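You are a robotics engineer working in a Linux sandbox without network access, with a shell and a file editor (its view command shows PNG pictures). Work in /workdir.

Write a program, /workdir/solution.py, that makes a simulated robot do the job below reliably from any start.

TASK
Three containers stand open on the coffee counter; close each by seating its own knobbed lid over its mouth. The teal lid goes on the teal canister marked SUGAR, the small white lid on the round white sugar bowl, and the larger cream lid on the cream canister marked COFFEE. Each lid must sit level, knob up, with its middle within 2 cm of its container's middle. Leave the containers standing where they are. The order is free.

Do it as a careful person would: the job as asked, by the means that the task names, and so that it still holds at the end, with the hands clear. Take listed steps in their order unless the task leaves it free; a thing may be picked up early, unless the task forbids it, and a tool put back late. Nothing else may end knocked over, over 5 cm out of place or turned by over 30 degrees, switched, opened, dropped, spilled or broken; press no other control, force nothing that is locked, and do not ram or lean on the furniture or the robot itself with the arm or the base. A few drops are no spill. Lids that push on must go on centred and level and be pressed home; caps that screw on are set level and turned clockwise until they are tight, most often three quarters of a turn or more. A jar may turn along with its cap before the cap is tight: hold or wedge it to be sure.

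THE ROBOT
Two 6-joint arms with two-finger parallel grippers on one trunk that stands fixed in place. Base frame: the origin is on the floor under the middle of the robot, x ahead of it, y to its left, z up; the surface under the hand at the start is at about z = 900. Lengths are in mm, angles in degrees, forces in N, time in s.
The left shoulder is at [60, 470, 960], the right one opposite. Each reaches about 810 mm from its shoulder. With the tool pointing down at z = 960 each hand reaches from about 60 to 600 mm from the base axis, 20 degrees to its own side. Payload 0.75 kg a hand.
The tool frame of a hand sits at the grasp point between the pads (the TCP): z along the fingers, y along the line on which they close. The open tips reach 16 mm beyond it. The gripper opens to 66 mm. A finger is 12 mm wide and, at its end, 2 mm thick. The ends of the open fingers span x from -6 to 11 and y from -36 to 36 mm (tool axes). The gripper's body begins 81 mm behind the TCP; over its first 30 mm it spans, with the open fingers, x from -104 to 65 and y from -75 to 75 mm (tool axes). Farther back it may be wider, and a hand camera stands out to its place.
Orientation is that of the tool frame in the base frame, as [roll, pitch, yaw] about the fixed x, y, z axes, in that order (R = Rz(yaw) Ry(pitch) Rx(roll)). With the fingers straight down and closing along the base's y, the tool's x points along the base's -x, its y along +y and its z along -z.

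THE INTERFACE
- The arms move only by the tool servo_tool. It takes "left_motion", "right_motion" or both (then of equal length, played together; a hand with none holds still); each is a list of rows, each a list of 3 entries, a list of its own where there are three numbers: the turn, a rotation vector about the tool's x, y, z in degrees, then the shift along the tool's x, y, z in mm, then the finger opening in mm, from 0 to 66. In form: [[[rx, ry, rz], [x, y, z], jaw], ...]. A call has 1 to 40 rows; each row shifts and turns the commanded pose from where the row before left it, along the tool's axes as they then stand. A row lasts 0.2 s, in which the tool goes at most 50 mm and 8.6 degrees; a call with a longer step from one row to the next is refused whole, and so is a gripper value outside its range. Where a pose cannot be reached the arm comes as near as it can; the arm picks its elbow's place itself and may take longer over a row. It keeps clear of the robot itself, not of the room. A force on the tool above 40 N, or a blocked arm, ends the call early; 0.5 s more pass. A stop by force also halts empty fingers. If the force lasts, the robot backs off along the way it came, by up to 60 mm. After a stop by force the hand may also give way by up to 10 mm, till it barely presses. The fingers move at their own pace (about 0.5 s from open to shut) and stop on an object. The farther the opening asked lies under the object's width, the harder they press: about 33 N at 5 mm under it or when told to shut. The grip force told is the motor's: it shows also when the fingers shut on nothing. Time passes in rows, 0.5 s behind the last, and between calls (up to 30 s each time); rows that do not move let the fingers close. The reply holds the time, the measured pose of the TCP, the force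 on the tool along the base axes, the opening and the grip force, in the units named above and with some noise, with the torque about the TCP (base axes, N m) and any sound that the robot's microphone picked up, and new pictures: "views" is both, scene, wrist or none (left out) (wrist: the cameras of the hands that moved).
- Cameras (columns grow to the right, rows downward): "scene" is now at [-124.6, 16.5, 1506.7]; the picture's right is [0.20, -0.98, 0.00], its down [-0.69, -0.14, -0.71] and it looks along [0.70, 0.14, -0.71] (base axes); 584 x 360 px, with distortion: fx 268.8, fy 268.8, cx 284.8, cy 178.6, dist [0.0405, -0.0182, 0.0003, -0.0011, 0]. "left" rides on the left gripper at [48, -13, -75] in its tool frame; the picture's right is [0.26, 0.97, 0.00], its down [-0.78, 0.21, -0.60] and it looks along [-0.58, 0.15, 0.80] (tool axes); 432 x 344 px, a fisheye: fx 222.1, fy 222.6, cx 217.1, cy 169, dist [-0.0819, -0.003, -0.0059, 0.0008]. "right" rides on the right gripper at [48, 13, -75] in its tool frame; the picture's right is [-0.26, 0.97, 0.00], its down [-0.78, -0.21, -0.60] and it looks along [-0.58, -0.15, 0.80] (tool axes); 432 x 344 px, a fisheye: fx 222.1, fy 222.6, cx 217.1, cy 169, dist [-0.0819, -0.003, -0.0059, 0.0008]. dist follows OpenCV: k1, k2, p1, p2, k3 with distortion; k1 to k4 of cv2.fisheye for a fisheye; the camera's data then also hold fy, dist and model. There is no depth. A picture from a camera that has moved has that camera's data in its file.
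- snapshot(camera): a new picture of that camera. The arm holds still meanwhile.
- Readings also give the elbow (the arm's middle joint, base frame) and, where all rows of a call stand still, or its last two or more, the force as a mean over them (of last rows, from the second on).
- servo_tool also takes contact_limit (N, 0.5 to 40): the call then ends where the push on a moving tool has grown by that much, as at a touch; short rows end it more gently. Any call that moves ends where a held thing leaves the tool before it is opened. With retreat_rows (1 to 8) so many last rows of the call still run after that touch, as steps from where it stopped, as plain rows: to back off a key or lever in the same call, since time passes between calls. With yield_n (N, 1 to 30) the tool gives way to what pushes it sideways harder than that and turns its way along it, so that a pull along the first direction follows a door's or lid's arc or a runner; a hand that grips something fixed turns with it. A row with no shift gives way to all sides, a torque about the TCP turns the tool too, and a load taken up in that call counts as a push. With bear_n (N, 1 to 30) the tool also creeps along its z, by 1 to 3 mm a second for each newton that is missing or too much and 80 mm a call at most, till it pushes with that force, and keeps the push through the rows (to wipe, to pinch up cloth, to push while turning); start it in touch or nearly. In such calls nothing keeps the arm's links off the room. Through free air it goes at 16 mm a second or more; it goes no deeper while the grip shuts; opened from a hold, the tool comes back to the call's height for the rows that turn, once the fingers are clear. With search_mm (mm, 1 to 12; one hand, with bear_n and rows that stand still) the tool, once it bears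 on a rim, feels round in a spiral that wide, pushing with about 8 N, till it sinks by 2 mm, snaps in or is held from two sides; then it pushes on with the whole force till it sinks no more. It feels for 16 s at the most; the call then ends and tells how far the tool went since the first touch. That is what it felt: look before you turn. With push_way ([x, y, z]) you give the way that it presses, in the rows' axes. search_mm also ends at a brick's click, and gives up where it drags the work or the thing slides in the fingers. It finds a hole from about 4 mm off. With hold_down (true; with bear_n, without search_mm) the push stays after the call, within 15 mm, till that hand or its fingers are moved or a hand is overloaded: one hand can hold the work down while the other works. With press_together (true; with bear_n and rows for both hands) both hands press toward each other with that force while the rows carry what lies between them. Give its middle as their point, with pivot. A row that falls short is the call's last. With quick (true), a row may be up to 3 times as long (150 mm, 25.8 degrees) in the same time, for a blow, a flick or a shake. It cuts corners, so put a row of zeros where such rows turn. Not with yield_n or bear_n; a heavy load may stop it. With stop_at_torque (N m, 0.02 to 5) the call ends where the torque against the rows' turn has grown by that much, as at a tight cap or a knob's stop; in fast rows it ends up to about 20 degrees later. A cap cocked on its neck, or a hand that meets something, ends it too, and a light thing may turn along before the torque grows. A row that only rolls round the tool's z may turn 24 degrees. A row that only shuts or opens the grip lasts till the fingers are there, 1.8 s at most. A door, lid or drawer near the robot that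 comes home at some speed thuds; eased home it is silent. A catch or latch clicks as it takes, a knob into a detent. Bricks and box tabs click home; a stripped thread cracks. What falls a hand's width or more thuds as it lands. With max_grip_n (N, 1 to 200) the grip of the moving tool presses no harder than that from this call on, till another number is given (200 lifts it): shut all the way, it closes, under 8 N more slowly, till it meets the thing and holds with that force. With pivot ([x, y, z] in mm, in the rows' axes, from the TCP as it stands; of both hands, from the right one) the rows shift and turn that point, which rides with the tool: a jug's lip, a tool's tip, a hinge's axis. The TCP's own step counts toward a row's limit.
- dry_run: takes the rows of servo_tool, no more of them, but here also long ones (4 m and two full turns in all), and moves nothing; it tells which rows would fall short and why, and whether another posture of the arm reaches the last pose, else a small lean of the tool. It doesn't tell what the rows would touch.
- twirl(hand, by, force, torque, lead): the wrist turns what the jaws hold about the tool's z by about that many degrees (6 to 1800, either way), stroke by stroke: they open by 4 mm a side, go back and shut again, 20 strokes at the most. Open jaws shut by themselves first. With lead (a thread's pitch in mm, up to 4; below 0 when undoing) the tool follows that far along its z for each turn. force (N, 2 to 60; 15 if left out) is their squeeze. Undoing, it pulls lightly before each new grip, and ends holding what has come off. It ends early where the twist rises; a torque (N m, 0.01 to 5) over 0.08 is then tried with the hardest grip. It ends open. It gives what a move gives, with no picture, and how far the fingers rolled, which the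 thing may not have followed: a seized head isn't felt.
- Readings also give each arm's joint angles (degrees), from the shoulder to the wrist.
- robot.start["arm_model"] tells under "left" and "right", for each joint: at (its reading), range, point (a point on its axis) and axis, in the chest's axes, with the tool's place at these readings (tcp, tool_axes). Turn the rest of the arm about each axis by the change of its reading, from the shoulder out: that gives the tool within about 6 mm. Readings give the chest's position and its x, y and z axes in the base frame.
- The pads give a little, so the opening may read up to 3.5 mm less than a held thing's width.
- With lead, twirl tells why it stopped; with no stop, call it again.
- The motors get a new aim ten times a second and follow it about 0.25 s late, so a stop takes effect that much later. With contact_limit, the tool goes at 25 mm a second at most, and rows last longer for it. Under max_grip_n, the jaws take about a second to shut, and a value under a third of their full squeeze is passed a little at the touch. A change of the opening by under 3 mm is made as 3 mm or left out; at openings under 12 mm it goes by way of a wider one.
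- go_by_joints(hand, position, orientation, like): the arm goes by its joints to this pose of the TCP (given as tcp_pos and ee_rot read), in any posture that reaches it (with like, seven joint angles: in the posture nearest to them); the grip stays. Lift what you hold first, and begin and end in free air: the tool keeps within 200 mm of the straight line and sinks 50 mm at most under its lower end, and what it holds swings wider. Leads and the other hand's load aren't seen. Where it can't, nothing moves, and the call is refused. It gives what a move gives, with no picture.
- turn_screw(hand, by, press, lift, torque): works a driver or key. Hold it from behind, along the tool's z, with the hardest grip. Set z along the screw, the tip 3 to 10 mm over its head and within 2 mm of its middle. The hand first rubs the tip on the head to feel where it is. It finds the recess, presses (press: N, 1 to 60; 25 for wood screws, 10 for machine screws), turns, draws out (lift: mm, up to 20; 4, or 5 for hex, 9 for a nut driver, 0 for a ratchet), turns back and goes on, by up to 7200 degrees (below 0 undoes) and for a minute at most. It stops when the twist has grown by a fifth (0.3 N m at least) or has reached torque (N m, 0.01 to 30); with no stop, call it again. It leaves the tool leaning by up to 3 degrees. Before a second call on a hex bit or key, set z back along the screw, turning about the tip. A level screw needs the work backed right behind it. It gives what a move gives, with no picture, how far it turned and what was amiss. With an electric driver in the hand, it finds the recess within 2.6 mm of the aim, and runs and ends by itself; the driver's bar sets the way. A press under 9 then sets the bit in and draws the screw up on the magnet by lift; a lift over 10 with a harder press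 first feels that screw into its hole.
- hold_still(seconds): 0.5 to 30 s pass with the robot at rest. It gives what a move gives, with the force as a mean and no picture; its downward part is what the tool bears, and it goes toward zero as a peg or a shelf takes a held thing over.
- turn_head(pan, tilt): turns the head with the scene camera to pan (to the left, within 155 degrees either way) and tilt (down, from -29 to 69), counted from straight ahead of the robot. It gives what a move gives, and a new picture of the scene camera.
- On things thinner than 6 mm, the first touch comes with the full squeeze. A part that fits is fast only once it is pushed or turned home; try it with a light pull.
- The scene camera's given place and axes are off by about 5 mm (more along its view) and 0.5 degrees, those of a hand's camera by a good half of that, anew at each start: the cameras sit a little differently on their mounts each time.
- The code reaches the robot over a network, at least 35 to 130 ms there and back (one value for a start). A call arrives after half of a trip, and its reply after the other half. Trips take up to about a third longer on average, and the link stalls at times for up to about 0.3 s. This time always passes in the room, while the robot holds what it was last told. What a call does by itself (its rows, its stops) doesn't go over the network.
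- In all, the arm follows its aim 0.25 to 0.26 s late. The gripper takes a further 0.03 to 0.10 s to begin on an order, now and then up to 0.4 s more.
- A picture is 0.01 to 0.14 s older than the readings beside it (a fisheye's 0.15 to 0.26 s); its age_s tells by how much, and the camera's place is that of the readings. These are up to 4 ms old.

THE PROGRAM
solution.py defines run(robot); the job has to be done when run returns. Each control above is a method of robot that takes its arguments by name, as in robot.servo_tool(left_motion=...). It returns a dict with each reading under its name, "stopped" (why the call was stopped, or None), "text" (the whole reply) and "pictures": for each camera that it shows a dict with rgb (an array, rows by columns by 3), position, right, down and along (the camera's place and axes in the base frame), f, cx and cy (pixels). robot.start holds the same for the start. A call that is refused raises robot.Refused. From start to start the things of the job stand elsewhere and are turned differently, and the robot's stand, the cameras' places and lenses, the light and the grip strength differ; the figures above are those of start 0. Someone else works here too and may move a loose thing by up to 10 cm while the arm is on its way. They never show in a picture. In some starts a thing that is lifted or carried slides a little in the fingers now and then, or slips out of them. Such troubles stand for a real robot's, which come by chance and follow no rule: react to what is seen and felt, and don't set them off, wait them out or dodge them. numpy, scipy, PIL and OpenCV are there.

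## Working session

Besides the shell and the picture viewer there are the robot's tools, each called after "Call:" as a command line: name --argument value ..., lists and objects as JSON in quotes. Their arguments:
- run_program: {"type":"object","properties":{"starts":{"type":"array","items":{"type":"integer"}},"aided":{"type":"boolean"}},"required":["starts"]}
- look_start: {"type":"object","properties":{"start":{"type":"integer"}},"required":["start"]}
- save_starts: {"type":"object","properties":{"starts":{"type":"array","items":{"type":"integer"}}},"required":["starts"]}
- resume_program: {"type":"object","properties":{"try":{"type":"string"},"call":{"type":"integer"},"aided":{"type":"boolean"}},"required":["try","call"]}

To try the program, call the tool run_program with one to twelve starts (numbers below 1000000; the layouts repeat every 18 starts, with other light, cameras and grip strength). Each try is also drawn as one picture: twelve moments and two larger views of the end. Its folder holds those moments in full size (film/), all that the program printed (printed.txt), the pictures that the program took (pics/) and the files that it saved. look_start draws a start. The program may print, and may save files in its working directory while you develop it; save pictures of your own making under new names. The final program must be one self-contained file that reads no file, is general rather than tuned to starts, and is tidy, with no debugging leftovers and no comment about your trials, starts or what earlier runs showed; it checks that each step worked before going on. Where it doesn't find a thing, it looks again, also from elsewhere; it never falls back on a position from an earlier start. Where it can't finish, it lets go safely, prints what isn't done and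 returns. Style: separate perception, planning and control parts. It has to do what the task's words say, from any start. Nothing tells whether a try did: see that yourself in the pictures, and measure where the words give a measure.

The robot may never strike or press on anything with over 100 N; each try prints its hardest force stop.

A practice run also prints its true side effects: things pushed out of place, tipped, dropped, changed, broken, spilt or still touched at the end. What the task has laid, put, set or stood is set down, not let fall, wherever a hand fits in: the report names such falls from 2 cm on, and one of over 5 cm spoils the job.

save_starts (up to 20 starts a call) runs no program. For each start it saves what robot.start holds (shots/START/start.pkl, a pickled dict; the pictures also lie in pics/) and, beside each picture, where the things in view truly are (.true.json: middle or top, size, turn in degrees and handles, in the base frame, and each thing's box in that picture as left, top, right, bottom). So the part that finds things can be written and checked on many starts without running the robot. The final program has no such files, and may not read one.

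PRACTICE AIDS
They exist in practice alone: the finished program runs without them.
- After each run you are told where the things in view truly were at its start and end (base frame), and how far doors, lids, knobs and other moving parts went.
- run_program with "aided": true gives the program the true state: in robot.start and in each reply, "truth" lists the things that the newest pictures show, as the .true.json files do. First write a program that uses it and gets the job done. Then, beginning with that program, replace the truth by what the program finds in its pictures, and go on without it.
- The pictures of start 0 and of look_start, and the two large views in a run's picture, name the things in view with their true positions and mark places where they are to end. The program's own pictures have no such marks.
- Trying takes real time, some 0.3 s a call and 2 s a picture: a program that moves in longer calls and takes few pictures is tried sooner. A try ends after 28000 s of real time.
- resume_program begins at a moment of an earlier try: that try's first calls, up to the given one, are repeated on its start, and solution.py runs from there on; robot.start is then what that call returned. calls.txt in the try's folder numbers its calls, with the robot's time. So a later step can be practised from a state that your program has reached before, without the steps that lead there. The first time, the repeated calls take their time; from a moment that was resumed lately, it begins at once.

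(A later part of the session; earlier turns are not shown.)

```bash
cd /workdir/dev && cat p2.py
```

```text
# ----------------------------------------------------------------------------------------------
# Perception
# ----------------------------------------------------------------------------------------------

# Convex pieces round one finger, in the tool frame with y counted from its pad.
FINGER = (((13, -1, 18), (13, 6, 18), (-4, -1, 18), (-12, -1, -60), (24, 24, -28), (0, 40, -80)),
          ((22, 20, -26), (22, 44, -26), (0, 60, -80), (-12, 20, -60)))
# The outline of a finger's end as the hand's camera sees it, counted in the same way.
FINGER_END = ((-9.2, 0, -25), (-1.4, 0, 16), (9.6, -0.9, 16), (14.8, 12.9, -12))
OPPONENT = np.float32([[1 / 3, 1.5, 0.75], [1 / 3, -1.5, 0.75], [1 / 3, 0, -1.5]])
# Close up, the hand shades what it looks at and little counter is in view, so colours range more widely.
CLOSE_UP_LEEWAY = ((-0.9, -0.08, -0.15), (0.12, 0.06, 0.2))
FISHEYE_FIELD = 0.94    # radius of the usable picture, in focal lengths
SURE = 0.5              # support from which a fit is believed


def sample(image, pixels, method=cv2.INTER_LINEAR):
    if pixels.size == 0:
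        return np.zeros(pixels.shape[:-1] + image.shape[2:])
    grid = np.clip(pixels, -1e3, 1e4).astype(np.float32).reshape(-1, pixels.shape[-2], 2)
    return cv2.remap(image, grid, None, method).reshape(pixels.shape[:-1] + image.shape[2:])


def doubled(directions):
    """Directions with their angle doubled, so that opposite ones become equal."""
    x, y = directions[..., 0], directions[..., 1]
    return np.stack([x * x - y * y, 2 * x * y], -1)


def counter_grid(step):
    (x0, x1), (y0, y1) = WORK_AREA
    x, y = np.meshgrid(np.arange(x0, x1, step), np.arange(y0, y1, step), indexing="ij")
    return np.dstack([x, y, np.full(x.shape, COUNTER)])


class View:
    """A picture with its camera."""

    def __init__(self, picture):
        self.eye = np.array(picture["position"], float)
        self.axes = Rotation.from_matrix([picture["right"], picture["down"], picture["along"]]).as_matrix()
        self.focal = np.array([picture["f"], picture.get("fy", picture["f"])])
        self.centre = np.array([picture["cx"], picture["cy"]])
        self.dist = np.r_[picture.get("dist", []), np.zeros(5)]
        self.fisheye = picture.get("model") == "fisheye"

        self.rgb = np.asarray(picture["rgb"], np.float32) + 25
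        self.colour = np.log(self.rgb) @ OPPONENT
        smooth = cv2.GaussianBlur(self.colour, (0, 0), 0.9)
        gx, gy = cv2.Scharr(smooth, -1, 1, 0) / 32, cv2.Scharr(smooth, -1, 0, 1) / 32
        xx, yy, xy = (gx * gx).sum(-1), (gy * gy).sum(-1), (gx * gy).sum(-1)
        contrast = (xx + yy + cv2.GaussianBlur(xx + yy, (0, 0), 2.0)) / 2
        self.edges = np.dstack([xx - yy, 2 * xy]) / (contrast + 0.015 ** 2)[..., None]

        self.clear = np.zeros(self.rgb.shape[:2], np.uint8)
        self.clear[3:-3, 3:-3] = 1
        if self.fisheye:
            rows, columns = np.indices(self.rgb.shape[:2])
            self.clear[np.hypot(columns - self.centre[0], rows - self.centre[1]) > FISHEYE_FIELD * self.focal[0]] = 0
        self.counter_colour = self.measure_counter()

    def measure_counter(self):
        pixels = self.project(counter_grid(10.0)).reshape(-1, 2)
        colours = sample(self.colour, pixels[self.shows(pixels)])
        if len(colours) < 20:
            colours = self.colour[self.clear > 0]
        return np.median(colours[colours[:, 0] >= np.percentile(colours[:, 0], 60)], axis=0)

    def project(self, points):
        x, y, z = np.moveaxis((points - self.eye) @ self.axes.T, -1, 0)
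        k = self.dist
        if self.fisheye:
            r = np.hypot(x, y) + 1e-9
            t = np.arctan2(r, z)
            t2 = np.minimum(t * t, 2.0)
            gain = t * (1 + t2 * (k[0] + t2 * (k[1] + t2 * (k[2] + t2 * k[3])))) / r
            u, v = x * gain, y * gain
        else:
            x, y = x / np.maximum(z, 1.0), y / np.maximum(z, 1.0)
            r2 = np.minimum(x * x + y * y, 3.0)
            gain = 1 + r2 * (k[0] + r2 * (k[1] + r2 * k[4]))
            u = x * gain + 2 * k[2] * x * y + k[3] * (r2 + 2 * x * x)
            v = y * gain + 2 * k[3] * x * y + k[2] * (r2 + 2 * y * y)
        return np.stack([u, v], -1) * self.focal + self.centre

    def shows(self, pixels):
        return sample(self.clear, pixels, cv2.INTER_NEAREST) > 0

    def pixel_size(self, point):
        return np.linalg.norm(point - self.eye) / self.focal[0]

    def mask_fingers(self, pose, gap):
        between = np.linspace(0, 1, 6)[:, None]
        for side, piece in itertools.product((1, -1), FINGER):
            corners = (np.array(piece) + [0, gap / 2, 0]) * [1, side, 1] @ pose[1].T + pose[0]
            for a, b, c in itertools.combinations(corners, 3):
                border = np.vstack([a + between * (b - a), b + between * (c - b), c + between * (a - c)])
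                cv2.fillPoly(self.clear, [np.round(self.project(border)).astype(np.int32)], 0)

    def mask_hull(self, points):
        cv2.fillConvexPoly(self.clear, cv2.convexHull(np.round(self.project(points)).astype(np.int32)), 0)

    def normals(self, points, tangents):
        along = unit(self.project(points + 0.1 * tangents) - self.project(points))
        return np.c_[-along[:, 1], along[:, 0]]

    def trace(self, body, others=(), step=3.0):
        """The visible outline of a body: its points, their pixels and their normals in the picture."""
        points, tangents = body.outline(self.eye, step * self.pixel_size(body.top))
        pixels = self.project(points)
        shown = self.shows(pixels)
        for other in others:
            shown &= ~other.hides(points, self.eye, 1.5 * self.pixel_size(other.top))
        if shown.mean() < 0.35:
            shown[:] = False
        return points[shown], pixels[shown], self.normals(points, tangents)[shown]

    def edge_offsets(self, pixels, normals, span):
        """Where edges cross each normal, and how clear they are, from 0 to 1."""
        offsets = np.arange(-span - 1.5, span + 1.51, 0.5)
        along = np.c_[normals[:, 1], -normals[:, 0]][:, None]
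        across = pixels[:, None] + offsets[:, None] * normals[:, None]
        profile = sum(sample(self.rgb, across + t * along, cv2.INTER_CUBIC) for t in (-1.5, -0.5, 0.5, 1.5))
        profile = profile / (profile.mean(1, keepdims=True) + 1) @ OPPONENT
        change = (profile[:, 4:] + profile[:, 3:-1] - profile[:, 1:-3] - profile[:, :-4]) / 3
        slope = np.linalg.norm(change, axis=-1)
        before, here, after = slope[:, :-2], slope[:, 1:-1], slope[:, 2:]
        shift = 0.25 * (before - after) / np.minimum(before - 2 * here + after, -1e-9)
        strongest = cv2.dilate(here, np.ones((1, 11), np.uint8)) + 1e-9
        strength = ((here >= before) & (here > after)) * here ** 2 / (here ** 2 + 0.012 ** 2) * here / strongest
        bloom = 1.2 * change[:, 1:-1, 0]    # blur lets the bright side of an edge spread over the dark one
        return offsets[3:-3] + np.clip(shift, -0.5, 0.5) + bloom, strength

    def colour_misfit(self, kind, body, shifts=np.zeros(3)):
        """How far the colours at the body, or at shifted copies of it, lie outside those of the kind."""
        toward = unit(np.cross(body.axis, np.cross(self.eye - body.foot, body.axis)))
        misfit = 0.0
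        for (radius, height), arc, (low, high) in ((kind.shape.skin, 0.7, kind.skin),
                                                   (kind.shape.spot, 2.8, kind.spot)):
            angles = np.linspace(-arc, arc, 9)[:, None]
            circle = body.at(height) + radius * (np.cos(angles) * toward + np.sin(angles) * np.cross(body.axis, toward))
            pixels = self.project(circle + shifts[..., None, :])
            seen = sample(self.colour, pixels) - self.counter_colour
            seen = np.median(np.where(self.shows(pixels)[..., None], seen, np.add(low, high) / 2), axis=-2)
            low, high = np.array([low, high]) + np.array(CLOSE_UP_LEEWAY) * self.fisheye
            misfit = misfit + np.abs(seen - np.clip(seen, low, high)) @ [0.6, 1, 0.8]
        return misfit


def finger_shift(view, pose, gap):
    """How far, in the tool frame, the dark fingers appear from where the camera's data put them."""
    corners, counts = np.array(FINGER_END) + [0, gap / 2, 0], (14, 6, 12)
    points = np.vstack([np.linspace(a, b, 2 * n + 1)[1::2] for a, b, n in zip(corners, corners[1:], counts)])
    tangents = np.repeat(unit(np.diff(corners, axis=0)), counts, axis=0)
    points = np.vstack([points, points * [1, -1, 1]]) @ pose[1].T + pose[0]
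    outward = view.normals(points, np.vstack([-tangents, tangents * [1, -1, 1]]) @ pose[1].T)
    lightness, shift = np.sqrt(view.rgb.mean(-1)), np.zeros(3)
    for step, reach in ((2.0, 4.0), (0.7, 2.0), (0.2, 1.2)):
        shifts = shift + step * np.array(list(itertools.product(range(-5, 6), repeat=3)))
        pixels = view.project(points + (shifts @ pose[1].T)[:, None])
        contrast = sample(lightness, pixels + reach * outward) - sample(lightness, pixels - reach * outward)
        shift = shifts[np.tanh(contrast / 4).mean(1).argmax()]
    return shift


def refine(view, body, prior, spread, lean, others=(), widths=(3, 2, 1.5, 1, 0.8, 0.8)):
    """Pulls a body's outline onto the nearest edges. Spread and lean (degrees) tie it to the prior."""
    first = unit(np.cross(prior.axis, [0.0, 1.0, 0.1]))
    hinges = np.array([first, np.cross(prior.axis, first)])
    stiffness = np.diag(np.r_[np.ones(3) / spread, np.ones(2) / np.radians(lean)] ** 2)
    for width in widths:
        points, pixels, normals = view.trace(body, others)
        if len(points) < 12:
            return replace(body, support=0.0)
        pull = np.stack([((view.project(points + 0.1 * e) - pixels) * normals).sum(1) * 10 for e in np.eye(3)], 1)
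        jacobian = np.c_[pull, np.cross(points - body.foot, pull) @ hinges.T]
        offsets, strength = view.edge_offsets(pixels, normals, np.ceil(2 * width + 2))
        drift = np.r_[body.foot - prior.foot, hinges @ np.cross(prior.axis, body.axis)]
        step = np.zeros(5)
        for _ in range(4):
            liking = strength * np.exp(-0.5 * ((offsets - (jacobian @ step)[:, None]) / width) ** 2)
            chosen = offsets[np.arange(len(points)), liking.argmax(1)]
            weighted = jacobian.T * liking.max(1) / width ** 2
            step = np.linalg.solve(weighted @ jacobian + stiffness, weighted @ chosen - stiffness @ drift)
        body = Body(body.shape, body.foot + step[:3], turn(step[3:] @ hinges) @ body.axis, liking.max(1).mean())
    return body


def judged(view, kind, body):
    """The fit, with its support cut down where the colours are not those of the kind."""
    return replace(body, support=body.support - 2 * float(view.colour_misfit(kind, body)))


def best_of(fits):
    best = max(fits, key=lambda body: body.support, default=None)
    return best if best and best.support >= SURE else None


def likely_shifts(view, body, window, count):
    """Shifts within the window that lay the body's outline on edges."""
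    points, _, normals = view.trace(body, step=6.0)
    if len(points) < 10:
        return []
    size = view.pixel_size(points.mean(0))
    sight = unit(points.mean(0) - view.eye)
    right = unit(np.cross(view.axes[1], sight))
    lateral, deep = (step * np.arange(-(window // step), window // step + 1)
                     for step in (max(2.5 * size, window / 20), 14 * size * size + 2))
    grid = np.stack(np.meshgrid(lateral, lateral, deep), -1).reshape(-1, 3)
    shifts = grid @ np.array([right, np.cross(sight, right), sight])
    edges = cv2.GaussianBlur(view.edges * view.clear[..., None], (0, 0), 1.2)
    scores = np.concatenate([(sample(edges, view.project(points + chunk[:, None])) * doubled(normals)).sum((1, 2))
                             for chunk in np.array_split(shifts, len(shifts) // 2000 + 1)])
    found = []
    for _ in range(count):
        best = np.argmax(scores)
        found.append(shifts[best])
        scores[np.linalg.norm((grid - grid[best]) * [1, 1, 0.3], axis=1) < 6 * size] = -np.inf
    return found


def fits_near(view, guess, window, lean):
    """Ways to lay the body on the picture's edges, within window mm and about lean degrees of the guess."""
    starts = [guess]
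    for tilt in np.arange(7, lean + 1, 7):
        for azimuth in np.linspace(0, 2 * np.pi, 6, endpoint=False) + tilt:
            hinge = unit(np.cross(guess.axis, [np.cos(azimuth), np.sin(azimuth), 0]))
            starts.append(guess.moved(0, turn(np.radians(tilt) * hinge), guess.top))
    return [refine(view, guess, guess, window, lean)] + [
        refine(view, start.moved(shift), start, window, lean)
        for start in starts for shift in likely_shifts(view, start, window, 5 if start is guess else 2)]


def locate(view, kind, guess, window, lean):
    """The thing of this kind near the guess, or None."""
    return best_of([judged(view, kind, fit) for fit in fits_near(view, guess, window, lean)])


def sweep(view, kind, count=4):
    """The likeliest places of an upright thing anywhere on the counter."""
    grid = counter_grid(4.0)
    scores = np.zeros(grid.shape[:2], np.float32)
    edges = view.edges * view.clear[..., None]
    for i, j in itertools.product(range(0, grid.shape[0], 25), range(0, grid.shape[1], 25)):
        tile = grid[i:i + 25, j:j + 25]
        body = Body(kind.shape, tile.mean((0, 1)))
        points, tangents = body.outline(view.eye, 8.0)
        met = sample(edges, view.project(points + (tile - body.foot)[:, :, None]))
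        score = np.maximum((met * doubled(view.normals(points, tangents))).sum(-1), -0.3).mean(-1)
        promising = score > 0.1
        if promising.any():
            score[promising] -= view.colour_misfit(kind, body, tile[promising] - body.foot)
        scores[i:i + 25, j:j + 25] = score
    peaks = np.argwhere((scores == cv2.dilate(scores, np.ones((7, 7), np.uint8))) & (scores > 0.1))
    return [Body(kind.shape, grid[i, j]) for i, j in sorted(peaks, key=lambda p: -scores[tuple(p)])[:count]]


def fit_standing(view, guess, others=()):
    """Fits a thing that stands upright on the counter close to the guess."""
    body = refine(view, guess, guess, 10.0, 0.2, others, widths=(1.5, 1, 0.8))
    sight = body.foot - view.eye
    return replace(body, foot=body.foot + sight * (COUNTER - body.foot[2]) / sight[2], axis=UP)


def overlap(a, b):
    return level_distance(a.foot, b.foot) < a.shape.radius + b.shape.radius - 18


def find_standing(view, kinds, known=()):
    """Finds things of these kinds on the counter beside the known bodies, the clearest first and one per name."""
    guesses = [(kind, guess) for kind in kinds for guess in sweep(view, kind)]
    found = {}
    while True:
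        others = [*known, *found.values()]
        fits = [(kind, judged(view, kind, fit_standing(view, guess, others))) for kind, guess in guesses
                if kind.name not in found and not any(overlap(guess, other) for other in others)]
        kind, body = max(fits, key=lambda fit: fit[1].support, default=(None, None))
        if body is None or body.support < SURE:
            return found
        found[kind.name] = body


def half_seen(view, kind, others):
    """The two best matches on the counter, even poor ones, away from the things that are clearly seen."""
    fits = [judged(view, kind, fit_standing(view, guess, others)) for guess in sweep(view, kind, 8)
            if not any(overlap(guess, other) for other in others if other.support > 0.7)]
    return [fit for fit in sorted(fits, key=lambda fit: -fit.support)[:2] if fit.support > 0.3]


def has_moved(view, body, others):
    """Whether a thing that was seen on the counter is now seen to have left its place."""
    if body.support < SURE or len(view.trace(body, others)[0]) < 16:
        return False
    fit = fit_standing(view, body, others)
    return fit.support < 0.3 or level_distance(fit.foot, body.foot) > 6


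def rim_under(view, pair, rim, lid):
    """Where the rim lies now, as far as the container shows under the hovering lid."""
    shape = pair.container.shape
    guess = Body(shape, rim.at(-shape.height), rim.axis)
    seen = refine(view, guess, guess, np.array([5, 5, 0.1]), 0.1, [lid], widths=(6, 4, 3, 2, 1.5, 1, 0.8))
    if seen.support < 0.6:
        return rim
    above = (lid.foot - rim.foot) @ rim.axis
    return rim.moved((seen.top - rim.foot + above * rim.axis) * [1, 1, 0])


def gap_under(pair, lid, rim):
    """How far the highest point of the lid's edge stands above its seat."""
    slant = lid.shape.radius * np.linalg.norm(np.cross(lid.axis, rim.axis))
    return (lid.foot - rim.foot) @ rim.axis + pair.sink + slant


def bare_spots(view, radius):
    """Places where the picture shows nothing but counter within the radius."""
    grid = counter_grid(4.0)
    pixels = view.project(grid)
    plain = np.all(np.abs(sample(view.colour, pixels) - view.counter_colour) < (0.45, 0.08, 0.16), axis=-1)
    plain &= view.shows(pixels) & (np.linalg.norm(sample(view.edges, pixels), axis=-1) < 0.9)
    room = 4.0 * cv2.distanceTransform(np.pad(plain, 1).astype(np.uint8), cv2.DIST_L2, 5)[1:-1, 1:-1]
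    return grid[::5, ::5][room[::5, ::5] > radius]
```

```bash
cd /workdir/dev && cat p3.py
```

```text
# ----------------------------------------------------------------------------------------------
# Planning
# ----------------------------------------------------------------------------------------------

STAND_OFF = 85.0                # how far back along the fingers an approach begins
TRAVEL_HEIGHT = COUNTER + 185   # the empty hand crosses the counter no lower than this
HOVER = 24.0                    # height of a carried lid above what it passes
SAG = 8.0                       # allowance for the hand lying lower than planned


def box_points(xs, ys, zs):
    return np.array(list(itertools.product(*(np.linspace(a, b, int(abs(b - a) / 15) + 2) for a, b in (xs, ys, zs)))))


# Points on the open gripper, in the tool frame: fingers, camera, body and wrist.
GRIPPER = np.vstack([box_points((-6, 11), (-36, 36), (-10, 16)), box_points((-15, 20), (-72, 72), (-81, -28)),
                     box_points((33, 65), (-28, 28), (-90, -62)), box_points((-104, 65), (-40, 40), (-111, -81)),
                     box_points((-40, 40), (-95, 95), (-135, -81)), box_points((-40, 40), (-40, 40), (-230, -135))])


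class Chain:
    """The kinematics of one arm."""

    def __init__(self, start, hand):
        model = start["arm_model"][hand]
        origin, frame = np.array(start["chest position"]), np.array(start["chest axes"])
        self.live = [i for i, (low, high) in enumerate(model["range"]) if high > low]
        self.home = np.radians(model["at"])[self.live]
        self.limits = np.radians(model["range"])[self.live]
        self.points = np.array(model["point"])[self.live] @ frame + origin
        self.axes = unit(np.array(model["axis"])[self.live] @ frame)
        self.tcp = np.array(model["tcp"]) @ frame + origin
        self.tool = Rotation.from_matrix((np.array(model["tool_axes"]) @ frame).T).as_matrix()
        self.shoulder = self.points[1]

    def bearing(self, point):
        return np.degrees(np.arctan2(point[1] - self.shoulder[1], point[0] - self.shoulder[0]))

    def forward(self, joints):
        """The tool's pose and the Jacobian of pose_error."""
        rotation, shift, points, axes = np.eye(3), np.zeros(3), [], []
        for point, axis, spin in zip(self.points, self.axes, turn(self.axes * (joints - self.home)[:, None])):
            points.append(rotation @ point + shift)
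            axes.append(rotation @ axis)
            rotation = rotation @ spin
            shift = points[-1] - rotation @ point
        tcp, axes = rotation @ self.tcp + shift, np.array(axes)
        return (tcp, rotation @ self.tool), np.c_[np.cross(axes, tcp - points), 200 * axes].T

    def inverse(self, pose, joints):
        """Joint angles for the pose, continued from the given ones, or None."""
        for _ in range(16):
            reached, jacobian = self.forward(joints)
            error = pose_error(pose, reached)
            if np.linalg.norm(error) < 0.02:
                return joints
            step = joint_step(jacobian, error)
            joints = joints + step * min(1, 0.5 / np.abs(step).max())
        return None

    def strain(self, joints):
        """0 for an easy posture, rising near a stretched elbow or a straight wrist; inf if unusable."""
        if joints is None or np.any(joints < self.limits[:, 0] + 0.06) or np.any(joints > self.limits[:, 1] - 0.06):
            return np.inf
        elbow, wrist = np.degrees(joints[[2, 4]])
        if elbow < 28 or wrist < 12:
            return np.inf
        return max(0, 58 - elbow) / 10 + max(0, 24 - wrist) / 8

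    def path_strain(self, poses, joints):
        worst = 0.0
        for pose in poses:
            joints = self.inverse(pose, joints)
            worst = max(worst, self.strain(joints))
            if worst == np.inf:
                break
        return worst

    def slack(self, pose):
        """Between these bounds a joint's command can lie off its angle without friction letting it move."""
        load = level_distance(backed(pose, 130)[0], self.shoulder) / 600
        return np.radians([[-0.06, -2.7 * load, -0.65, 0, -0.15, 0], [0.06, 0.2 - 0.6 * load, -0.1, 0, -0.1, 0]])

    def commands(self, poses, aim, joints):
        """Commands, going on from the aim, that lead the soft joints along the poses."""
        joints = self.reach(poses[0], joints)
        first = lead = self.reach(aim, joints) - joints
        path, leads = [joints], []
        for pose in poses[1:]:
            path.append(self.reach(pose, path[-1]))
            way, (low, high) = path[-1] - path[-2], self.slack(pose)
            moving = np.abs(way) > 0.08 * np.abs(way[:3]).max()
            lead = np.where(moving, np.where(way > 0, high, low), np.clip(lead, low, high))
            leads.append(lead)
        run_up = np.linspace(first, leads[0], 2 + int(np.abs(leads[0] - first).max() / 0.02))[1:]
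        padded = np.array([leads[0], *leads, lead, lead])
        leads = np.vstack([run_up, (padded[:-2] + padded[1:-1] + padded[2:]) / 3])
        path = path[:1] * len(run_up) + path[1:] + path[-1:]
        return [self.forward(joints + lead)[0] for joints, lead in zip(path, leads)]

    def fine_commands(self, start, end, aim, joints, trend):
        """Commands for a small, slow move. Joints that go on as they last went (trend) need no more lead."""
        joints = self.reach(start, joints)
        jacobian, error = self.forward(joints)[1], pose_error(end, start)
        way, lead = joint_step(jacobian, error), self.reach(aim, joints) - joints
        if -0.01 < way[1] < 0:    # rather than turn the sticky shoulder back a little, let the wrist make up for it
            weights = np.repeat([1, 0.15], 3)
            way = joint_step(weights[:, None] * jacobian * [1, 0, 1, 1, 1, 1], weights * error)
        low, high = self.slack(end)
        starting = (np.abs(way) * np.linalg.norm(jacobian, axis=0) > 0.8) & (np.sign(way) * trend < 0.0025)
        lead = np.where(starting, np.where(way > 0, np.maximum(lead, high), np.minimum(lead, low)), lead)
        first, last = self.forward(joints + lead)[0], self.forward(joints + lead + way)[0]
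        return between(aim, first, 12.0) + between(first, last, 2.5) + [last]

    def reach(self, pose, joints):
        joints = self.inverse(pose, joints)
        if joints is None:
            raise Trouble("the way leads out of reach")
        return joints

    def facing(self, point):
        """An ordinary posture with the arm turned to the point."""
        waist = self.home[0] + self.axes[0][2] * np.radians(self.bearing(point) - self.bearing(self.points[4]))
        return np.array([waist, 0.2, 1.3, 0.0, 1.0, 0.0])


def pose_error(wanted, actual):
    return np.r_[wanted[0] - actual[0], 200 * rotvec_of(wanted[1] @ actual[1].T)]


def joint_step(jacobian, error):
    return np.linalg.solve(jacobian.T @ jacobian + 4 * np.eye(6), jacobian.T @ error)


def tool_axes(heading, tilt):
    """Fingers that point down, tilted toward the heading, and close level."""
    return Rotation.from_euler("yz", [180 - tilt, heading], degrees=True).as_matrix()


def lifted(pose, by):
    return pose[0] + by * UP, pose[1]


def backed(pose, by):
    return pose[0] - by * pose[1][:, 2], pose[1]


def no_lower(pose, height):
    return lifted(pose, max(0.0, height - pose[0][2]))


def holding(pair, lid, axes):
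    """The pose of a hand with these axes that holds the lid by its knob."""
    return lid.at(pair.knob) - axes @ pair.grip, axes


def lid_on_rim(pair, container):
    return Body(pair.lid.shape, container.top, container.axis)


def placing(held, goal, axes):
    """The pose, with about these axes, that puts the held lid (given in the tool frame) at the goal."""
    level = swing(axes @ held.axis, goal.axis) @ axes
    return goal.foot - level @ held.foot, level


def part_way(start, end, share):
    return start[0] + share * (end[0] - start[0]), turn(share * rotvec_of(end[1] @ start[1].T)) @ start[1]


def between(start, end, step):
    """Poses from start to end, at most step mm and 6.5 degrees apart, easing in and out."""
    twist = np.degrees(np.linalg.norm(rotvec_of(end[1] @ start[1].T)))
    count = int(1.5 * max(np.linalg.norm(end[0] - start[0]) / step, twist / 6.5)) + 1
    shares = np.arange(1, count + 1) / count
    return [part_way(start, end, share) for share in shares ** 2 * (3 - 2 * shares)]


def through(poses, step):
    return [pose for start, end in zip(poses, poses[1:]) for pose in between(start, end, step)]


def clearance(pose, bodies):
    """The least distance between the gripper and the bodies."""
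    points = GRIPPER @ pose[1].T + pose[0] - SAG * UP
    least = np.inf
    for body in bodies:
        for part in body.shape.parts:
            top = body.at(part[-1][1])
            aside = level_distance(points, top) - max(r for r, _ in part)
            least = min(least, np.maximum(aside, points[:, 2] - top[2]).min())
    return least


def best_axes(chain, pair, lid, tilt, rises, bodies):
    """The cost and axes of the best heading for holding the lid there, and that much higher or lower."""
    best = (np.inf, None)
    for swerve in (0, 15, -15, 30, -30, 45, -45, 65, -65):
        cost = (swerve / 35) ** 2
        if cost >= best[0]:
            break
        pose = holding(pair, lid, swing(UP, lid.axis) @ tool_axes(chain.bearing(lid.foot) + swerve, tilt))
        poses = [backed(pose, STAND_OFF), backed(pose, STAND_OFF / 2)] + [lifted(pose, rise) for rise in rises]
        room = min(clearance(p, bodies) for p in poses)
        if room > 3:
            cost += max(0, 25 - room) / 6
            cost += chain.path_strain([no_lower(poses[0], TRAVEL_HEIGHT)] + poses, chain.facing(lid.foot))
            if cost < best[0]:
                best = (cost, pose[1])
    return best


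@dataclass
class Transfer:
    """Which hand moves a lid, and how it is turned at both ends."""
    hand: str
    pick: np.ndarray
    place: np.ndarray
    cost: float


def beside(lid, bodies):
    """The bodies other than one that the lid lies on."""
    return [body for body in bodies if level_distance(body.foot, lid.foot) > body.shape.radius]


def plan_transfer(chains, pair, lid, goal, bodies):
    """The easiest way to take the lid to the goal and sink it in there."""
    best = Transfer("", None, None, np.inf)
    for tilt, hand in itertools.product((30, 36, 24, 42, 18, 48, 54, 10, 60, 66), HANDS):
        cost = ((tilt - 30) / 16) ** 2
        if cost < best.cost:
            place_cost, place = best_axes(chains[hand], pair, goal, tilt, (HOVER, -pair.sink), beside(goal, bodies))
            if cost + place_cost < best.cost:
                rises = (0, goal.foot[2] + HOVER - lid.foot[2])
                pick_cost, pick = best_axes(chains[hand], pair, lid, tilt, rises, beside(lid, bodies))
                if cost + place_cost + pick_cost < best.cost:
                    best = Transfer(hand, pick, place, cost + place_cost + pick_cost)
    if not best.hand:
        raise Trouble(f"no hand can take the {pair.lid.name} to its place")
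    return best


def plan_travel(start, end):
    """Waypoints that take the empty hand up and back, across and down to the end."""
    low = TRAVEL_HEIGHT - start[0][2]
    clear = [lifted(start, 15), no_lower(backed(start, min(low, 60)), TRAVEL_HEIGHT)] if low > 25 else []
    return clear + [no_lower(end, TRAVEL_HEIGHT), end]


def passing_cost(poses, held, bodies):
    """How much the held lid (given in the tool frame) hangs over the bodies; inf if it would graze one."""
    feet = np.array([position + axes @ held.foot for position, axes in poses])
    cost = 0.0
    for body, part in ((body, part) for body in bodies for part in body.shape.parts):
        over = max(r for r, _ in part) + held.shape.radius + 15 - level_distance(feet, body.foot)
        if np.any(feet[over > 0, 2] < body.at(part[-1][1])[2] + HOVER - 8):
            return np.inf
        cost += max(0.0, over.max())
    return cost


def plan_carry(chain, joints, start, end, held, bodies):
    """Waypoints that take the held lid up, round or over the bodies, and to the end."""
    start = (start[0], swing(start[1] @ held.axis, end[1] @ held.axis) @ start[1])
    floor = max(start[0][2], end[0][2])
    across = unit(np.cross(UP, end[0] - start[0]))
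    routes = []
    for detour, rise, short in itertools.product((0, 40, -40, 90, -90, 150, -150), range(0, 151, 15), (0, 0.25)):
        middle = part_way(start, end, 0.5)
        corners = [(middle[0] + detour * across, middle[1])] if detour else []
        route = [no_lower(pose, floor + rise) for pose in (start, *corners, part_way(start, end, 1 - short))] + [end]
        poses = through(route, 25.0)
        routes.append((abs(detour) / 4 + rise + 20 * short + passing_cost(poses, held, bodies), route, poses))
    room = min(8, clearance(start, bodies) - 2, clearance(end, bodies) - 2)
    for cost, route, poses in sorted(routes, key=lambda entry: entry[0]):
        if cost < np.inf and min(clearance(pose, bodies) for pose in poses) > room:
            if chain.path_strain(route[:1] + poses, joints) < np.inf:
                return route
    raise Trouble("there is no free way to carry the lid")


def plan_rest(chain, pair, tilt, spots, bodies):
    """The first of the spots where the hand can set the lid down, and the hand's axes there."""
    for spot in spots:
        lid = Body(pair.lid.shape, spot)
        if all(level_distance(spot, body.foot) > lid.shape.radius + body.shape.radius + 12 for body in bodies):
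            cost, axes = best_axes(chain, pair, lid, tilt, (0, 110), bodies)
            if cost < 4:
                return lid, axes
    raise Trouble("there is no free spot for the lid")
```

```bash
cd /workdir/dev && sed -n 1,420p p4.py
```

```text
# ----------------------------------------------------------------------------------------------
# Control
# ----------------------------------------------------------------------------------------------

OPEN = 66.0
TOUCH = 17.0    # force reading, friction included, at which a lid surely rests on something
PRESS = 36.0    # force reading up to which a lid is pressed home
SEATED = 4.0    # largest measured gap under a lid that is all the way down
TRIES = 6       # per container


class Arm:
    """Moves one arm in the base frame and keeps track of its command."""

    def __init__(self, robot, hand):
        self.robot, self.hand = robot, hand
        self.chain = Chain(robot.start, hand)
        self.take_reading(robot.start)
        self.aim, self.aim_known, self.jaw = self.pose, False, OPEN
        self.trend, self.snapped = np.zeros(6), False
        camera = View(robot.start["pictures"][hand])
        self.mount = (camera.axes @ (self.pose[0] - camera.eye), camera.axes @ self.pose[1])
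        self.mount_error = finger_shift(camera, self.pose, self.gap)
        self.parked = (np.array([290.0, self.chain.shoulder[1], COUNTER + 230]), tool_axes(0, 20))

    def take_reading(self, reply):
        def read(name):
            return np.array(reply[f"{self.hand}_{name}"], float)
        self.pose = (read("tcp_pos"), Rotation.from_euler("xyz", read("ee_rot"), degrees=True).as_matrix())
        self.all_joints = read("joint angles")
        self.joints = np.radians(self.all_joints)[self.chain.live]
        self.force, self.gap = read("force"), float(read("finger_gap"))

    def look(self):
        """A picture from the hand's camera; its place also gives a fresh reading of the pose."""
        view = View(self.robot.snapshot(camera=self.hand)["pictures"][self.hand])
        self.pose = (view.eye + view.axes.T @ self.mount[0], view.axes.T @ self.mount[1])
        view.eye -= self.pose[1] @ self.mount_error
        view.mask_fingers(self.pose, self.gap)
        return view

    def command(self, control, aim, **arguments):
        """Makes one call that should leave the command at the aim."""
        try:
            reply = control(**arguments)
        except self.robot.Refused as refusal:
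            raise Trouble(f"a move was refused: {refusal}") from None
        before = self.joints
        self.take_reading(reply)
        self.trend = self.joints - before
        self.snapped |= "snap" in str(reply.get("heard"))
        if reply["stopped"] or "out of reach" in reply["text"]:
            self.aim, self.aim_known = self.pose, False
            raise Trouble(reply["stopped"] or f"the {self.hand} hand fell short")
        self.aim = aim

    def play(self, poses):
        """Commands the poses, one row each."""
        for first in range(0, len(poses), 40):
            chunk = poses[first:first + 40]
            rows = [[np.degrees(rotvec_of(a[1].T @ b[1])).tolist(), (a[1].T @ (b[0] - a[0])).tolist(), self.jaw]
                    for a, b in zip([self.aim] + chunk, chunk)]
            self.command(self.robot.servo_tool, chunk[-1], **{self.hand + "_motion": rows})

    def move(self, *waypoints, step=35.0):
        aims = self.chain.commands([self.pose] + through([self.pose, *waypoints], step), self.aim, self.joints)
        self.play(aims + aims[-1:])

    def travel(self, pose):
        """Takes the empty hand up, across and down to the pose."""
        self.move(*plan_travel(self.pose, pose))

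    def park(self):
        """Takes the empty hand out of the way. A move to an absolute pose makes the command known."""
        position, angles = self.parked[0], Rotation.from_matrix(self.parked[1]).as_euler("xyz", degrees=True)
        for retreat in (0, 20, 20, 40, 40):
            with suppress(Trouble):
                if retreat:
                    self.play(between(self.aim, lifted(backed(self.aim, retreat), retreat / 2), 15.0))
                if np.linalg.norm(self.pose[0] - position) > 25:
                    self.travel(self.parked)
                if not self.aim_known:
                    self.command(self.robot.go_by_joints, self.parked, hand=self.hand, position=position.tolist(),
                                 orientation=angles.tolist(), like=self.all_joints.tolist())
                    self.aim_known = True
                return
        raise Trouble(f"the {self.hand} hand does not get clear")

    def nudge(self, pose):
        self.play(self.chain.fine_commands(self.pose, pose, self.aim, self.joints, self.trend))

    def settle(self, pose, level=0.7, height=1.5):
        """Comes down to within that many mm of the pose, in shrinking steps so that no joint has to turn back."""
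        for _ in range(7):
            error = pose_error(pose, self.pose)
            above = -error[2]
            centred = np.hypot(*error[:2]) < level and np.linalg.norm(error[3:]) < 7
            if above < (height if centred else -height / 2):
                return
            self.nudge(lifted(pose, min(above - 0.8, 0.35 * above)))

    def lower(self, pose):
        """Goes down the upright through the pose, to its height or till the hand is borne up."""
        heights = [self.pose[0][2]]
        while heights[-1] > pose[0][2] and not self.snapped:
            self.nudge(lifted(pose, heights[-1] - 3 - pose[0][2]))
            heights.append(self.pose[0][2])
            if self.force[2] > TOUCH or (len(heights) > 3 and heights[-4] - heights[-1] < 1.5):
                return

    def press(self):
        """Presses straight down, harder and harder, till something snaps or the force is at its limit."""
        start = self.pose
        for _ in range(24):
            if self.snapped or np.linalg.norm(self.force) > PRESS or self.pose[0][2] < start[0][2] - 12:
                return
            self.nudge(lifted(start, self.pose[0][2] - 3.5 - start[0][2]))

    def ease(self):
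        """Moves the command to where the hand neither presses nor pulls."""
        offset = self.chain.forward(self.joints)[1] @ self.chain.slack(self.pose).mean(0)
        self.play(between(self.aim, (self.pose[0] + offset[:3], turn(offset[3:] / 200) @ self.pose[1]), 15.0))

    def set_jaw(self, opening):
        self.jaw = opening
        self.play([self.aim] * 2)

    def in_tool(self, body):
        return body.moved(-self.pose[0], self.pose[1].T, self.pose[0])

    def from_tool(self, body):
        return body.moved(self.pose[0], self.pose[1])


@dataclass
class Mouth:
    """Where a lid meets its container's rim, by the readings of one hand that has these axes."""
    hand: str
    axes: np.ndarray
    rim: Body


class Worker:
    """An arm that works by its own camera.

    It learns how its readings differ from the head camera's map (offset) and how the true hand is
    tilted against them (skew, in the tool frame). Held is the lid in its fingers, in the tool frame.
    """

    def __init__(self, arm):
        self.arm = arm
        self.offset, self.skew = np.zeros(3), np.eye(3)
        self.held = None

    @property
    def loaded(self):
        return self.held is not None and self.arm.gap > 6

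    def sight(self, kind, expected, window, lean=4.0):
        """Finds a thing near where it is expected. Gives it in the base frame and in the tool frame."""
        arm = self.arm
        view = arm.look()
        seen = locate(view, kind, arm.from_tool(arm.in_tool(expected).moved(0, self.skew.T)), window, lean)
        if seen is None:
            raise Trouble(f"the {kind.name} is not where it was")
        seen = arm.in_tool(seen)
        if lean < 7 and angle_between(expected.axis, UP) < 0.1:
            self.skew = swing(seen.axis, arm.pose[1].T @ UP)
        return arm.from_tool(seen.moved(0, self.skew)), seen

    def scout(self, kind, guess, pose):
        """Looks for a thing, which may lie askew, from well behind the pose. Gives it as on the map."""
        self.arm.travel(backed((pose[0] + self.offset, pose[1]), 1.4 * STAND_OFF))
        body, _ = self.sight(kind, guess.moved(self.offset), 55, lean=7 if kind.shape.lip else 21)
        upright = kind.shape.lip or angle_between(body.axis, UP) < 7 and body.foot[2] < COUNTER + 30
        return replace(body.moved(-self.offset), axis=UP if upright else body.axis)

    def survey(self, pair, container, axes):
        """Measures the container's mouth from the pose that will put the lid on it."""
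        arm = self.arm
        body = container.moved(self.offset)
        arm.travel(backed(holding(pair, lid_on_rim(pair, body), axes), STAND_OFF))
        body, _ = self.sight(pair.container, body, 40)
        arm.move(lifted(holding(pair, lid_on_rim(pair, body), axes), 20), step=15)
        body, _ = self.sight(pair.container, body, 12)
        arm.settle(holding(pair, lid_on_rim(pair, body), axes), level=2, height=4)
        body, seen = self.sight(pair.container, body, 8)
        self.offset = body.top - container.top
        return Mouth(arm.hand, axes, lid_on_rim(pair, arm.from_tool(seen)))

    def pick(self, pair, lid, axes):
        """Closes the fingers on the lid's knob."""
        arm = self.arm
        body = lid.moved(self.offset)
        arm.travel(backed(holding(pair, body, axes), STAND_OFF))
        body, seen = self.sight(pair.lid, body, 40)
        for _ in range(3):
            arm.move(lifted(holding(pair, body, axes), 24), step=15)
            body, seen = self.sight(pair.lid, body, 12)
            for above, level, height in ((6, 2.0, 3.0), (0, 0.9, 0.8)):
                miss = seen.at(pair.knob) - pair.grip
                arm.settle(lifted((arm.pose[0] + arm.pose[1] @ self.skew @ miss, axes), above), level, height)
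                body, seen = self.sight(pair.lid, body, 8)
            if np.linalg.norm(seen.at(pair.knob) - pair.grip) < 3:
                break
        else:
            raise Trouble("the fingers do not get round the knob")
        self.held, arm.snapped = seen.moved(-seen.at(pair.knob) * [0, 1, 0]), False
        arm.set_jaw(0.0)
        self.check_hold(pair)

    def check_hold(self, pair):
        """Measures anew how the lid lies in the fingers. Gives the picture."""
        arm = self.arm
        if not self.loaded:
            raise Trouble(f"the {pair.lid.name} is not in the fingers")
        view = arm.look()
        for window, lean, enough in ((8, 7, 0.7), (16, 21, SURE)):
            fits = map(arm.in_tool, fits_near(view, arm.from_tool(self.held), window, lean))
            seen = best_of([fit for fit in fits if abs(fit.at(pair.knob)[1]) < 3])
            if seen and seen.support >= enough:
                self.held = seen
                return view
        raise Trouble(f"the {pair.lid.name} is not seen in the fingers")

    def bring(self, pair, goal, axes, bodies):
        """Carries the held lid to just above the goal."""
        arm = self.arm
        route = plan_carry(arm.chain, arm.joints, lifted(arm.pose, HOVER),
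                           lifted(placing(self.held, goal, axes), HOVER), self.held,
                           [body.moved(self.offset) for body in bodies])
        for leg in ([lifted(arm.pose, 15), route[0]], route[1:]):
            arm.move(*leg, step=25)
            self.check_hold(pair)

    def is_sunk(self, pair, mouth):
        gap = gap_under(pair, self.arm.from_tool(self.held), mouth.rim)
        return -SEATED < gap < SEATED + 3 * pair.snaps

    def seat(self, pair, mouth):
        """Lowers the hovering lid into the mouth. A lid that catches on the rim tips toward where it belongs."""
        arm, bias = self.arm, np.zeros(3)
        for _ in range(8):
            for above, level in ((8, 1.5), (3, 0.7)):
                view = self.check_hold(pair)
                mouth.rim = rim_under(view, pair, mouth.rim, arm.from_tool(self.held))
                pose = placing(self.held, mouth.rim.moved(bias), mouth.axes)
                arm.settle(lifted(pose, above), level, height=2.5)
            arm.lower(lifted(pose, -pair.sink - 8))
            self.check_hold(pair)
            if self.is_sunk(pair, mouth):
                return
            lid = arm.from_tool(self.held)
            if gap_under(pair, lid, mouth.rim) < 0:
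                raise Trouble(f"the {pair.container.name} is not under the lid")
            bias = 0.8 * bias + 0.2 * pair.sink * unit((lid.axis - mouth.rim.axis) * [1, 1, 0])
            arm.move(lifted(arm.pose, HOVER), step=8)
        raise Trouble(f"the {pair.lid.name} does not sink in")

    def put_down(self, pair, spots, bodies):
        """Sets the held lid on the counter at the first spot that will do, or else on what lies under it."""
        arm = self.arm
        with suppress(Trouble):
            tilt = angle_between(-self.held.axis, UP)
            lid, axes = plan_rest(arm.chain, pair, tilt, spots, bodies)
            self.bring(pair, lid.moved(self.offset, axes @ self.skew.T @ axes.T, lid.foot), axes, bodies)
        if self.loaded:
            arm.lower(lifted(arm.pose, COUNTER - 25 - arm.from_tool(self.held).foot[2]))

    def let_go(self):
        """Takes the weight off the lid, opens a little and rises clear before it opens fully."""
        arm = self.arm
        with suppress(Trouble):
            arm.ease()
        self.held = None
        try:
            arm.set_jaw(min(OPEN, arm.gap + 10))
            arm.move(lifted(arm.pose, 25), step=12)
        finally:
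            arm.jaw = OPEN

    def inspect(self, pair, mouth):
        """Checks from close by that the lid sits level, centred and all the way down."""
        self.arm.move(lifted(holding(pair, mouth.rim, mouth.axes), 25), step=12)
        lid = locate(self.arm.look(), pair.lid, mouth.rim.moved(-pair.sink * mouth.rim.axis), 12, 7)
        if not lid or abs(gap_under(pair, lid, mouth.rim)) > SEATED or level_distance(lid.foot, mouth.rim.foot) > 12:
            raise Trouble(f"the {pair.lid.name} does not sit right")


class Job:
    """Keeps the head camera's map of the counter and closes the containers one by one."""

    def __init__(self, robot):
        self.robot = robot
        self.workers = {hand: Worker(Arm(robot, hand)) for hand in HANDS}
        self.chains = {hand: worker.arm.chain for hand, worker in self.workers.items()}
        self.things, self.mouths, self.closed = {}, {}, set()

    def use(self, hand):
        """Parks all hands but this one and gives its worker."""
        for worker in self.workers.values():
            if worker.arm.hand != hand:
                worker.arm.park()
        return self.workers.get(hand)

    def glance(self, pan=0, tilt=46):
        """A picture from the head with the hands masked."""
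        view = View(self.robot.turn_head(pan=pan, tilt=tilt)["pictures"]["scene"])
        for worker in self.workers.values():
            view.mask_hull(GRIPPER @ worker.arm.pose[1].T + worker.arm.pose[0] - worker.offset)
        return view

    def look_round(self):
        """Brings the map up to date. A container that is not made out stays on it as an obstacle."""
        self.use(None)
        kinds = [pair.container for pair in PAIRS] + [pair.closed for pair in self.mouths]
        view = self.glance()
        found = find_standing(view, kinds + [pair.lid for pair in PAIRS if pair not in self.closed])
        found.update(find_standing(view, [MILK_JUG], found.values()))
        self.things = {name: replace(body, support=0.0) for name, body in self.things.items() if body.shape.tall}
        self.things.update(found)
        self.closed -= {pair for pair in PAIRS if pair.container.name in found and found[pair.container.name].shape.lip}

    def obstacles(self, kind):
        return [replace(body, shape=JUG_WITH_HANDLE) if body.shape == JUG else body
                for name, body in self.things.items() if name != kind.name]

    def hiding_places(self, pair, kind):
        """Where a thing may be: where the head sees it or half sees it, then on or behind other things."""
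        if kind.name in self.things:
            yield self.things[kind.name].foot
        own = self.things.get(pair.container.name) if kind == pair.lid else None
        if own and not own.shape.lip:
            yield own.at(pair.seat)
        self.use(None)
        others = [body for name, body in self.things.items() if name != kind.name]
        for view in (self.glance(14, 40), self.glance(-14, 52)):
            yield from (body.foot for body in half_seen(view, kind, others))
        tall = [body for body in others if body.shape.tall]
        if kind == pair.lid:
            yield from (body.top for body in tall if body.shape.lip and body is not own)
        yield from (body.foot + 105 * unit((body.foot - view.eye) * [1, 1, 0]) for body in tall)
        if own:
            yield own.top

    def find(self, pair, kind, trust):
        """A thing's place on the map. Without trust in the head camera, a hand goes to look."""
        mapped = self.things.get(kind.name)
        if trust and mapped:
            return mapped
        for place in self.hiding_places(pair, kind):
            with suppress(Trouble):
                guess = Body(kind.shape, place)
                lid = guess if kind == pair.lid else lid_on_rim(pair, guess)
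                plan = plan_transfer(self.chains, pair, lid, lid, self.obstacles(kind))
                body = self.use(plan.hand).scout(kind, guess, holding(pair, lid, plan.pick))
                if not mapped or np.linalg.norm(body.foot - mapped.foot) > 35 or body.axis[2] < 1:
                    self.things[kind.name] = replace(body, support=0.0)
                return self.things[kind.name]
        raise Trouble(f"the {kind.name} is not found")

    def prepare(self, pair, lid, trust):
        """The measured mouth and the axes with which to take the lid, which may lie on that mouth already."""
        mouth = self.mouths.get(pair)
        if mouth and lid.foot[2] > COUNTER + 30 and level_distance(lid.foot, mouth.rim.foot) < 65:
            return mouth, swing(UP, lid.axis) @ mouth.axes
        container = self.find(pair, pair.container, trust)
        plan = plan_transfer(self.chains, pair, lid, lid_on_rim(pair, container), self.obstacles(pair.lid))
        self.mouths[pair] = self.use(plan.hand).survey(pair, container, plan.place)
        return self.mouths[pair], plan.pick

    def carry_over(self, pair, worker, mouth):
        """Takes the held lid into the mouth, provided that the container still stands there."""
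        worker.bring(pair, mouth.rim, mouth.axes, self.obstacles(pair.lid))
        container, lid = self.things[pair.container.name], worker.arm.from_tool(worker.held).moved(-worker.offset)
        others = [lid, *beside(container, self.things.values())]
        if has_moved(self.glance(), replace(container, shape=pair.container.shape), others):
            raise Trouble(f"the {pair.container.name} has been moved")
        worker.seat(pair, mouth)

    def set_aside(self, pair, worker, origin):
        """Puts the held lid down as near as may be to where it came from."""
        view, bodies = self.glance(), self.obstacles(pair.lid)
        bodies += find_standing(view, [other.container for other in PAIRS if other not in self.closed]).values()
        spots = sorted(bare_spots(view, pair.lid.shape.radius + 12), key=lambda spot: level_distance(spot, origin))
        worker.put_down(pair, [origin] * bool(origin[2] < COUNTER + 15) + spots, bodies)

    def close(self, pair, trust):
        lid = self.find(pair, pair.lid, trust)
        mouth, axes = self.prepare(pair, lid, trust)
        worker = self.use(mouth.hand)
        try:
            worker.pick(pair, lid, axes)
            del self.things[pair.lid.name]
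            if not worker.is_sunk(pair, mouth):
                self.carry_over(pair, worker, mouth)
            if pair.snaps:
                worker.arm.press()
        except Trouble:
            if worker.loaded and not worker.is_sunk(pair, mouth):
                with suppress(Trouble):
                    self.set_aside(pair, worker, lid.foot)
            raise
        finally:
            if worker.held:
                worker.let_go()
        worker.inspect(pair, mouth)
        self.closed.add(pair)
        self.things[pair.container.name].shape = pair.closed.shape

    def run(self):
        tries = dict.fromkeys(PAIRS, 0)
        while True:
            self.look_round()
            waiting = [pair for pair in PAIRS if pair not in self.closed and tries[pair] < TRIES]
            if not waiting:
                return
            pair = min(waiting, key=lambda pair: tries[pair] // 3)
            tries[pair] += 1
```

```bash
cd /workdir/dev && sed -n 421,900p p4.py; cat build.sh; cat s.sh; cat v.sh; cat rec.py; cat ed.py
```

```text
            try:
                self.close(pair, trust=tries[pair] == 1)
            except Trouble as trouble:
                print(f"{pair.container.name}: {trouble}")


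def run(robot):
    job = Job(robot)
    try:
        job.run()
    except Trouble as trouble:
        print(trouble)
    for pair in PAIRS:
        if pair not in job.closed:
            print(f"Not done: the {pair.container.name} is not closed with the {pair.lid.name}.")
cd /workdir/dev; cat p1.py p2.py p3.py p4.py > main.py; if [ "$1" = final ]; then cp main.py ../solution.py; else cat main.py rec.py $1 > ../solution.py; fi
cd /workdir/dev; for d in /workdir/runs/$1*; do d=$(basename $d); echo "== $d"; sh v.sh $d | grep -E "plan|gap (is_sunk [0-9-]\.|is_sunk -?[0-9]\.|is_sunk 1[0-9]\.|inspect)|PRINT|STOP|NONE|rest|Error|thud|reach" | sed 's/gap is_sunk/sunk/; s/gap inspect/insp/' | cut -c1-110 | tr '\n' '|' | sed 's/| *[0-9]* plan/\n  plan/g'; echo; done
cd /workdir/runs; sed 's/ [0-9]\.[0-9]s//; s/  */ /g; s/\[ /[/g; s/locate //; s/array//' $1/dev.txt


# ---- development recorder
import pickle as _pk, time as _time, traceback as _tb
np.set_printoptions(precision=1, suppress=True, linewidth=200)
_log, _lines, _fits, _state = [], [], [], {'t': 0}
def LOG(*a): _lines.append(f"{len(_log)-1:3} " + ' '.join(f'{x:.2f}' if isinstance(x, float) else str(x) for x in a))
class _Rec:
    def __init__(s, r): s._r = r; s.start = r.start; s.Refused = r.Refused; _log.append(('start', r.start))
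    def __getattr__(s, n):
        def f(**k):
            r = getattr(s._r, n)(**k); _log.append((n, r)); _state['t'] = r.get('t', _state['t'])
            if r.get('stopped'): LOG('STOP', r['stopped'])
            for l in r['text'].split('\n'):
                if any(w in l for w in ('sound', 'heard', 'thud', 'click', 'out of reach')): LOG('TEXT', l)
            return r
        return f
def _wrap(name, after):
    g = globals()[name]
    def f(*a, **k):
        t = _time.process_time(); r = g(*a, **k); after(r, _time.process_time() - t, *a, **k); return r
    globals()[name] = f
def _true(kind, near):
    T = [t for t in _log[-1][1].get('truth', []) if ('lid' in t['name']) == ('lid' in kind.name) and 'tilt' in t]
    if not T: return ''
    t = min(T, key=lambda t: np.linalg.norm(np.array(t['centre']) - near)); return f"true {t['centre']} {t['tilt']}"
def _loc(r, dt, view, kind, guess, *a, **k):
    _fits.append((len(_log) - 1, kind.name, guess.foot, guess.axis, None if r is None else (r.foot, r.axis, r.support), a))
    LOG('  locate', kind.name, *(['NONE', guess.foot] if r is None else [r.foot, 'd', r.foot - guess.foot, 'ax', np.degrees(r.axis[:2]), float(r.support)]), f'{dt:.1f}s', _true(kind, guess.foot))
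_wrap('locate', _loc)
_wrap('find_standing', lambda r, dt, *a, **k: LOG('found', '; '.join(f'{k[:7]}{"*" * (b.shape.tall and not b.shape.lip)} {b.foot[:2].round()} {b.support:.2f}' for k, b in r.items())))
_wrap('plan_transfer', lambda r, dt, ch, pair, lid, goal, *a: LOG('plan', pair.lid.name, r and (r.hand, round(angle_between(-r.place[:, 2], UP)), round(float(r.cost), 1), [round(float(np.degrees(np.arctan2(-R[0, 1], R[1, 1])) - ch[r.hand].bearing(b.foot))) for R, b in ((r.pick, lid), (r.place, goal))]), f'{dt:.1f}s', 't', _state['t']))
_aims = []
_cmd = Arm.command
def _command(s, *a, **k):
    try: _cmd(s, *a, **k)
    finally: _aims.append((len(_log) - 1, s.hand, s.aim))
Arm.command = _command
_nud = Arm.nudge
def _nudge(s, p):
    _nud(s, p); LOG('   ' + _tb.extract_stack()[-2].name, s.pose[0] - p[0], s.aim[0] - s.pose[0], s.force.round(), float(s.pose[0][2]))
Arm.nudge = _nudge
_chk = Worker.check_hold
def _check(s, pair):
    h = s.held
    try: return _chk(s, pair)
    finally:
        g, r = s.arm.from_tool(h), (None if s.held is h else s.arm.from_tool(s.held))
        if _log[-1][0] == 'snapshot': _loc(r, 0, None, pair.lid, g, 'held')
        _lines[-1] += f' | knob {s.held.at(pair.knob)} gap {s.arm.gap}'
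Worker.check_hold = _check
_wrap('finger_shift', lambda r, *a: LOG('mount', r))
_wrap('has_moved', lambda r, dt, v, b, o: LOG('moved', r, len(v.trace(b, o)[0]), fit_standing(v, b, o).foot - b.foot, float(fit_standing(v, b, o).support)))
_wrap('gap_under', lambda r, dt, p, lid, rim: LOG('   gap', _tb.extract_stack()[-3].name, float(r), angle_between(lid.axis, rim.axis), lid.foot - rim.at(-p.sink)))
_wrap('rim_under', lambda r, dt, v, p, rim, lid: r is rim or LOG('   rim', r.foot - rim.foot))
_wrap('plan_rest', lambda r, *a: LOG('rest', r[0].foot))
_run, _print = run, print
def print(*a): LOG('PRINT', *a); _print(*[str(x)[:110] for x in a])
def run(robot):
    try: _run(_Rec(robot))
    except Exception: LOG(_tb.format_exc()); raise
    finally:
        _pk.dump(_log, open('log.pkl', 'wb')); _pk.dump(_fits, open('fits.pkl', 'wb')); _pk.dump(_aims, open('aims.pkl', 'wb')); open('dev.txt', 'w').write('\n'.join(_lines) + '\n')
def sub(fn,a,b):
    s=open(fn).read(); assert s.count(a)==1,(fn,a,s.count(a)); open(fn,'w').write(s.replace(a,b))
def cut(fn,a,z,b):
    s=open(fn).read(); assert s.count(a)==1,(fn,a,s.count(a)); i=s.index(a); j=s.index(z,i+1) if z else len(s); open(fn,'w').write(s[:i]+b+s[j:])
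```

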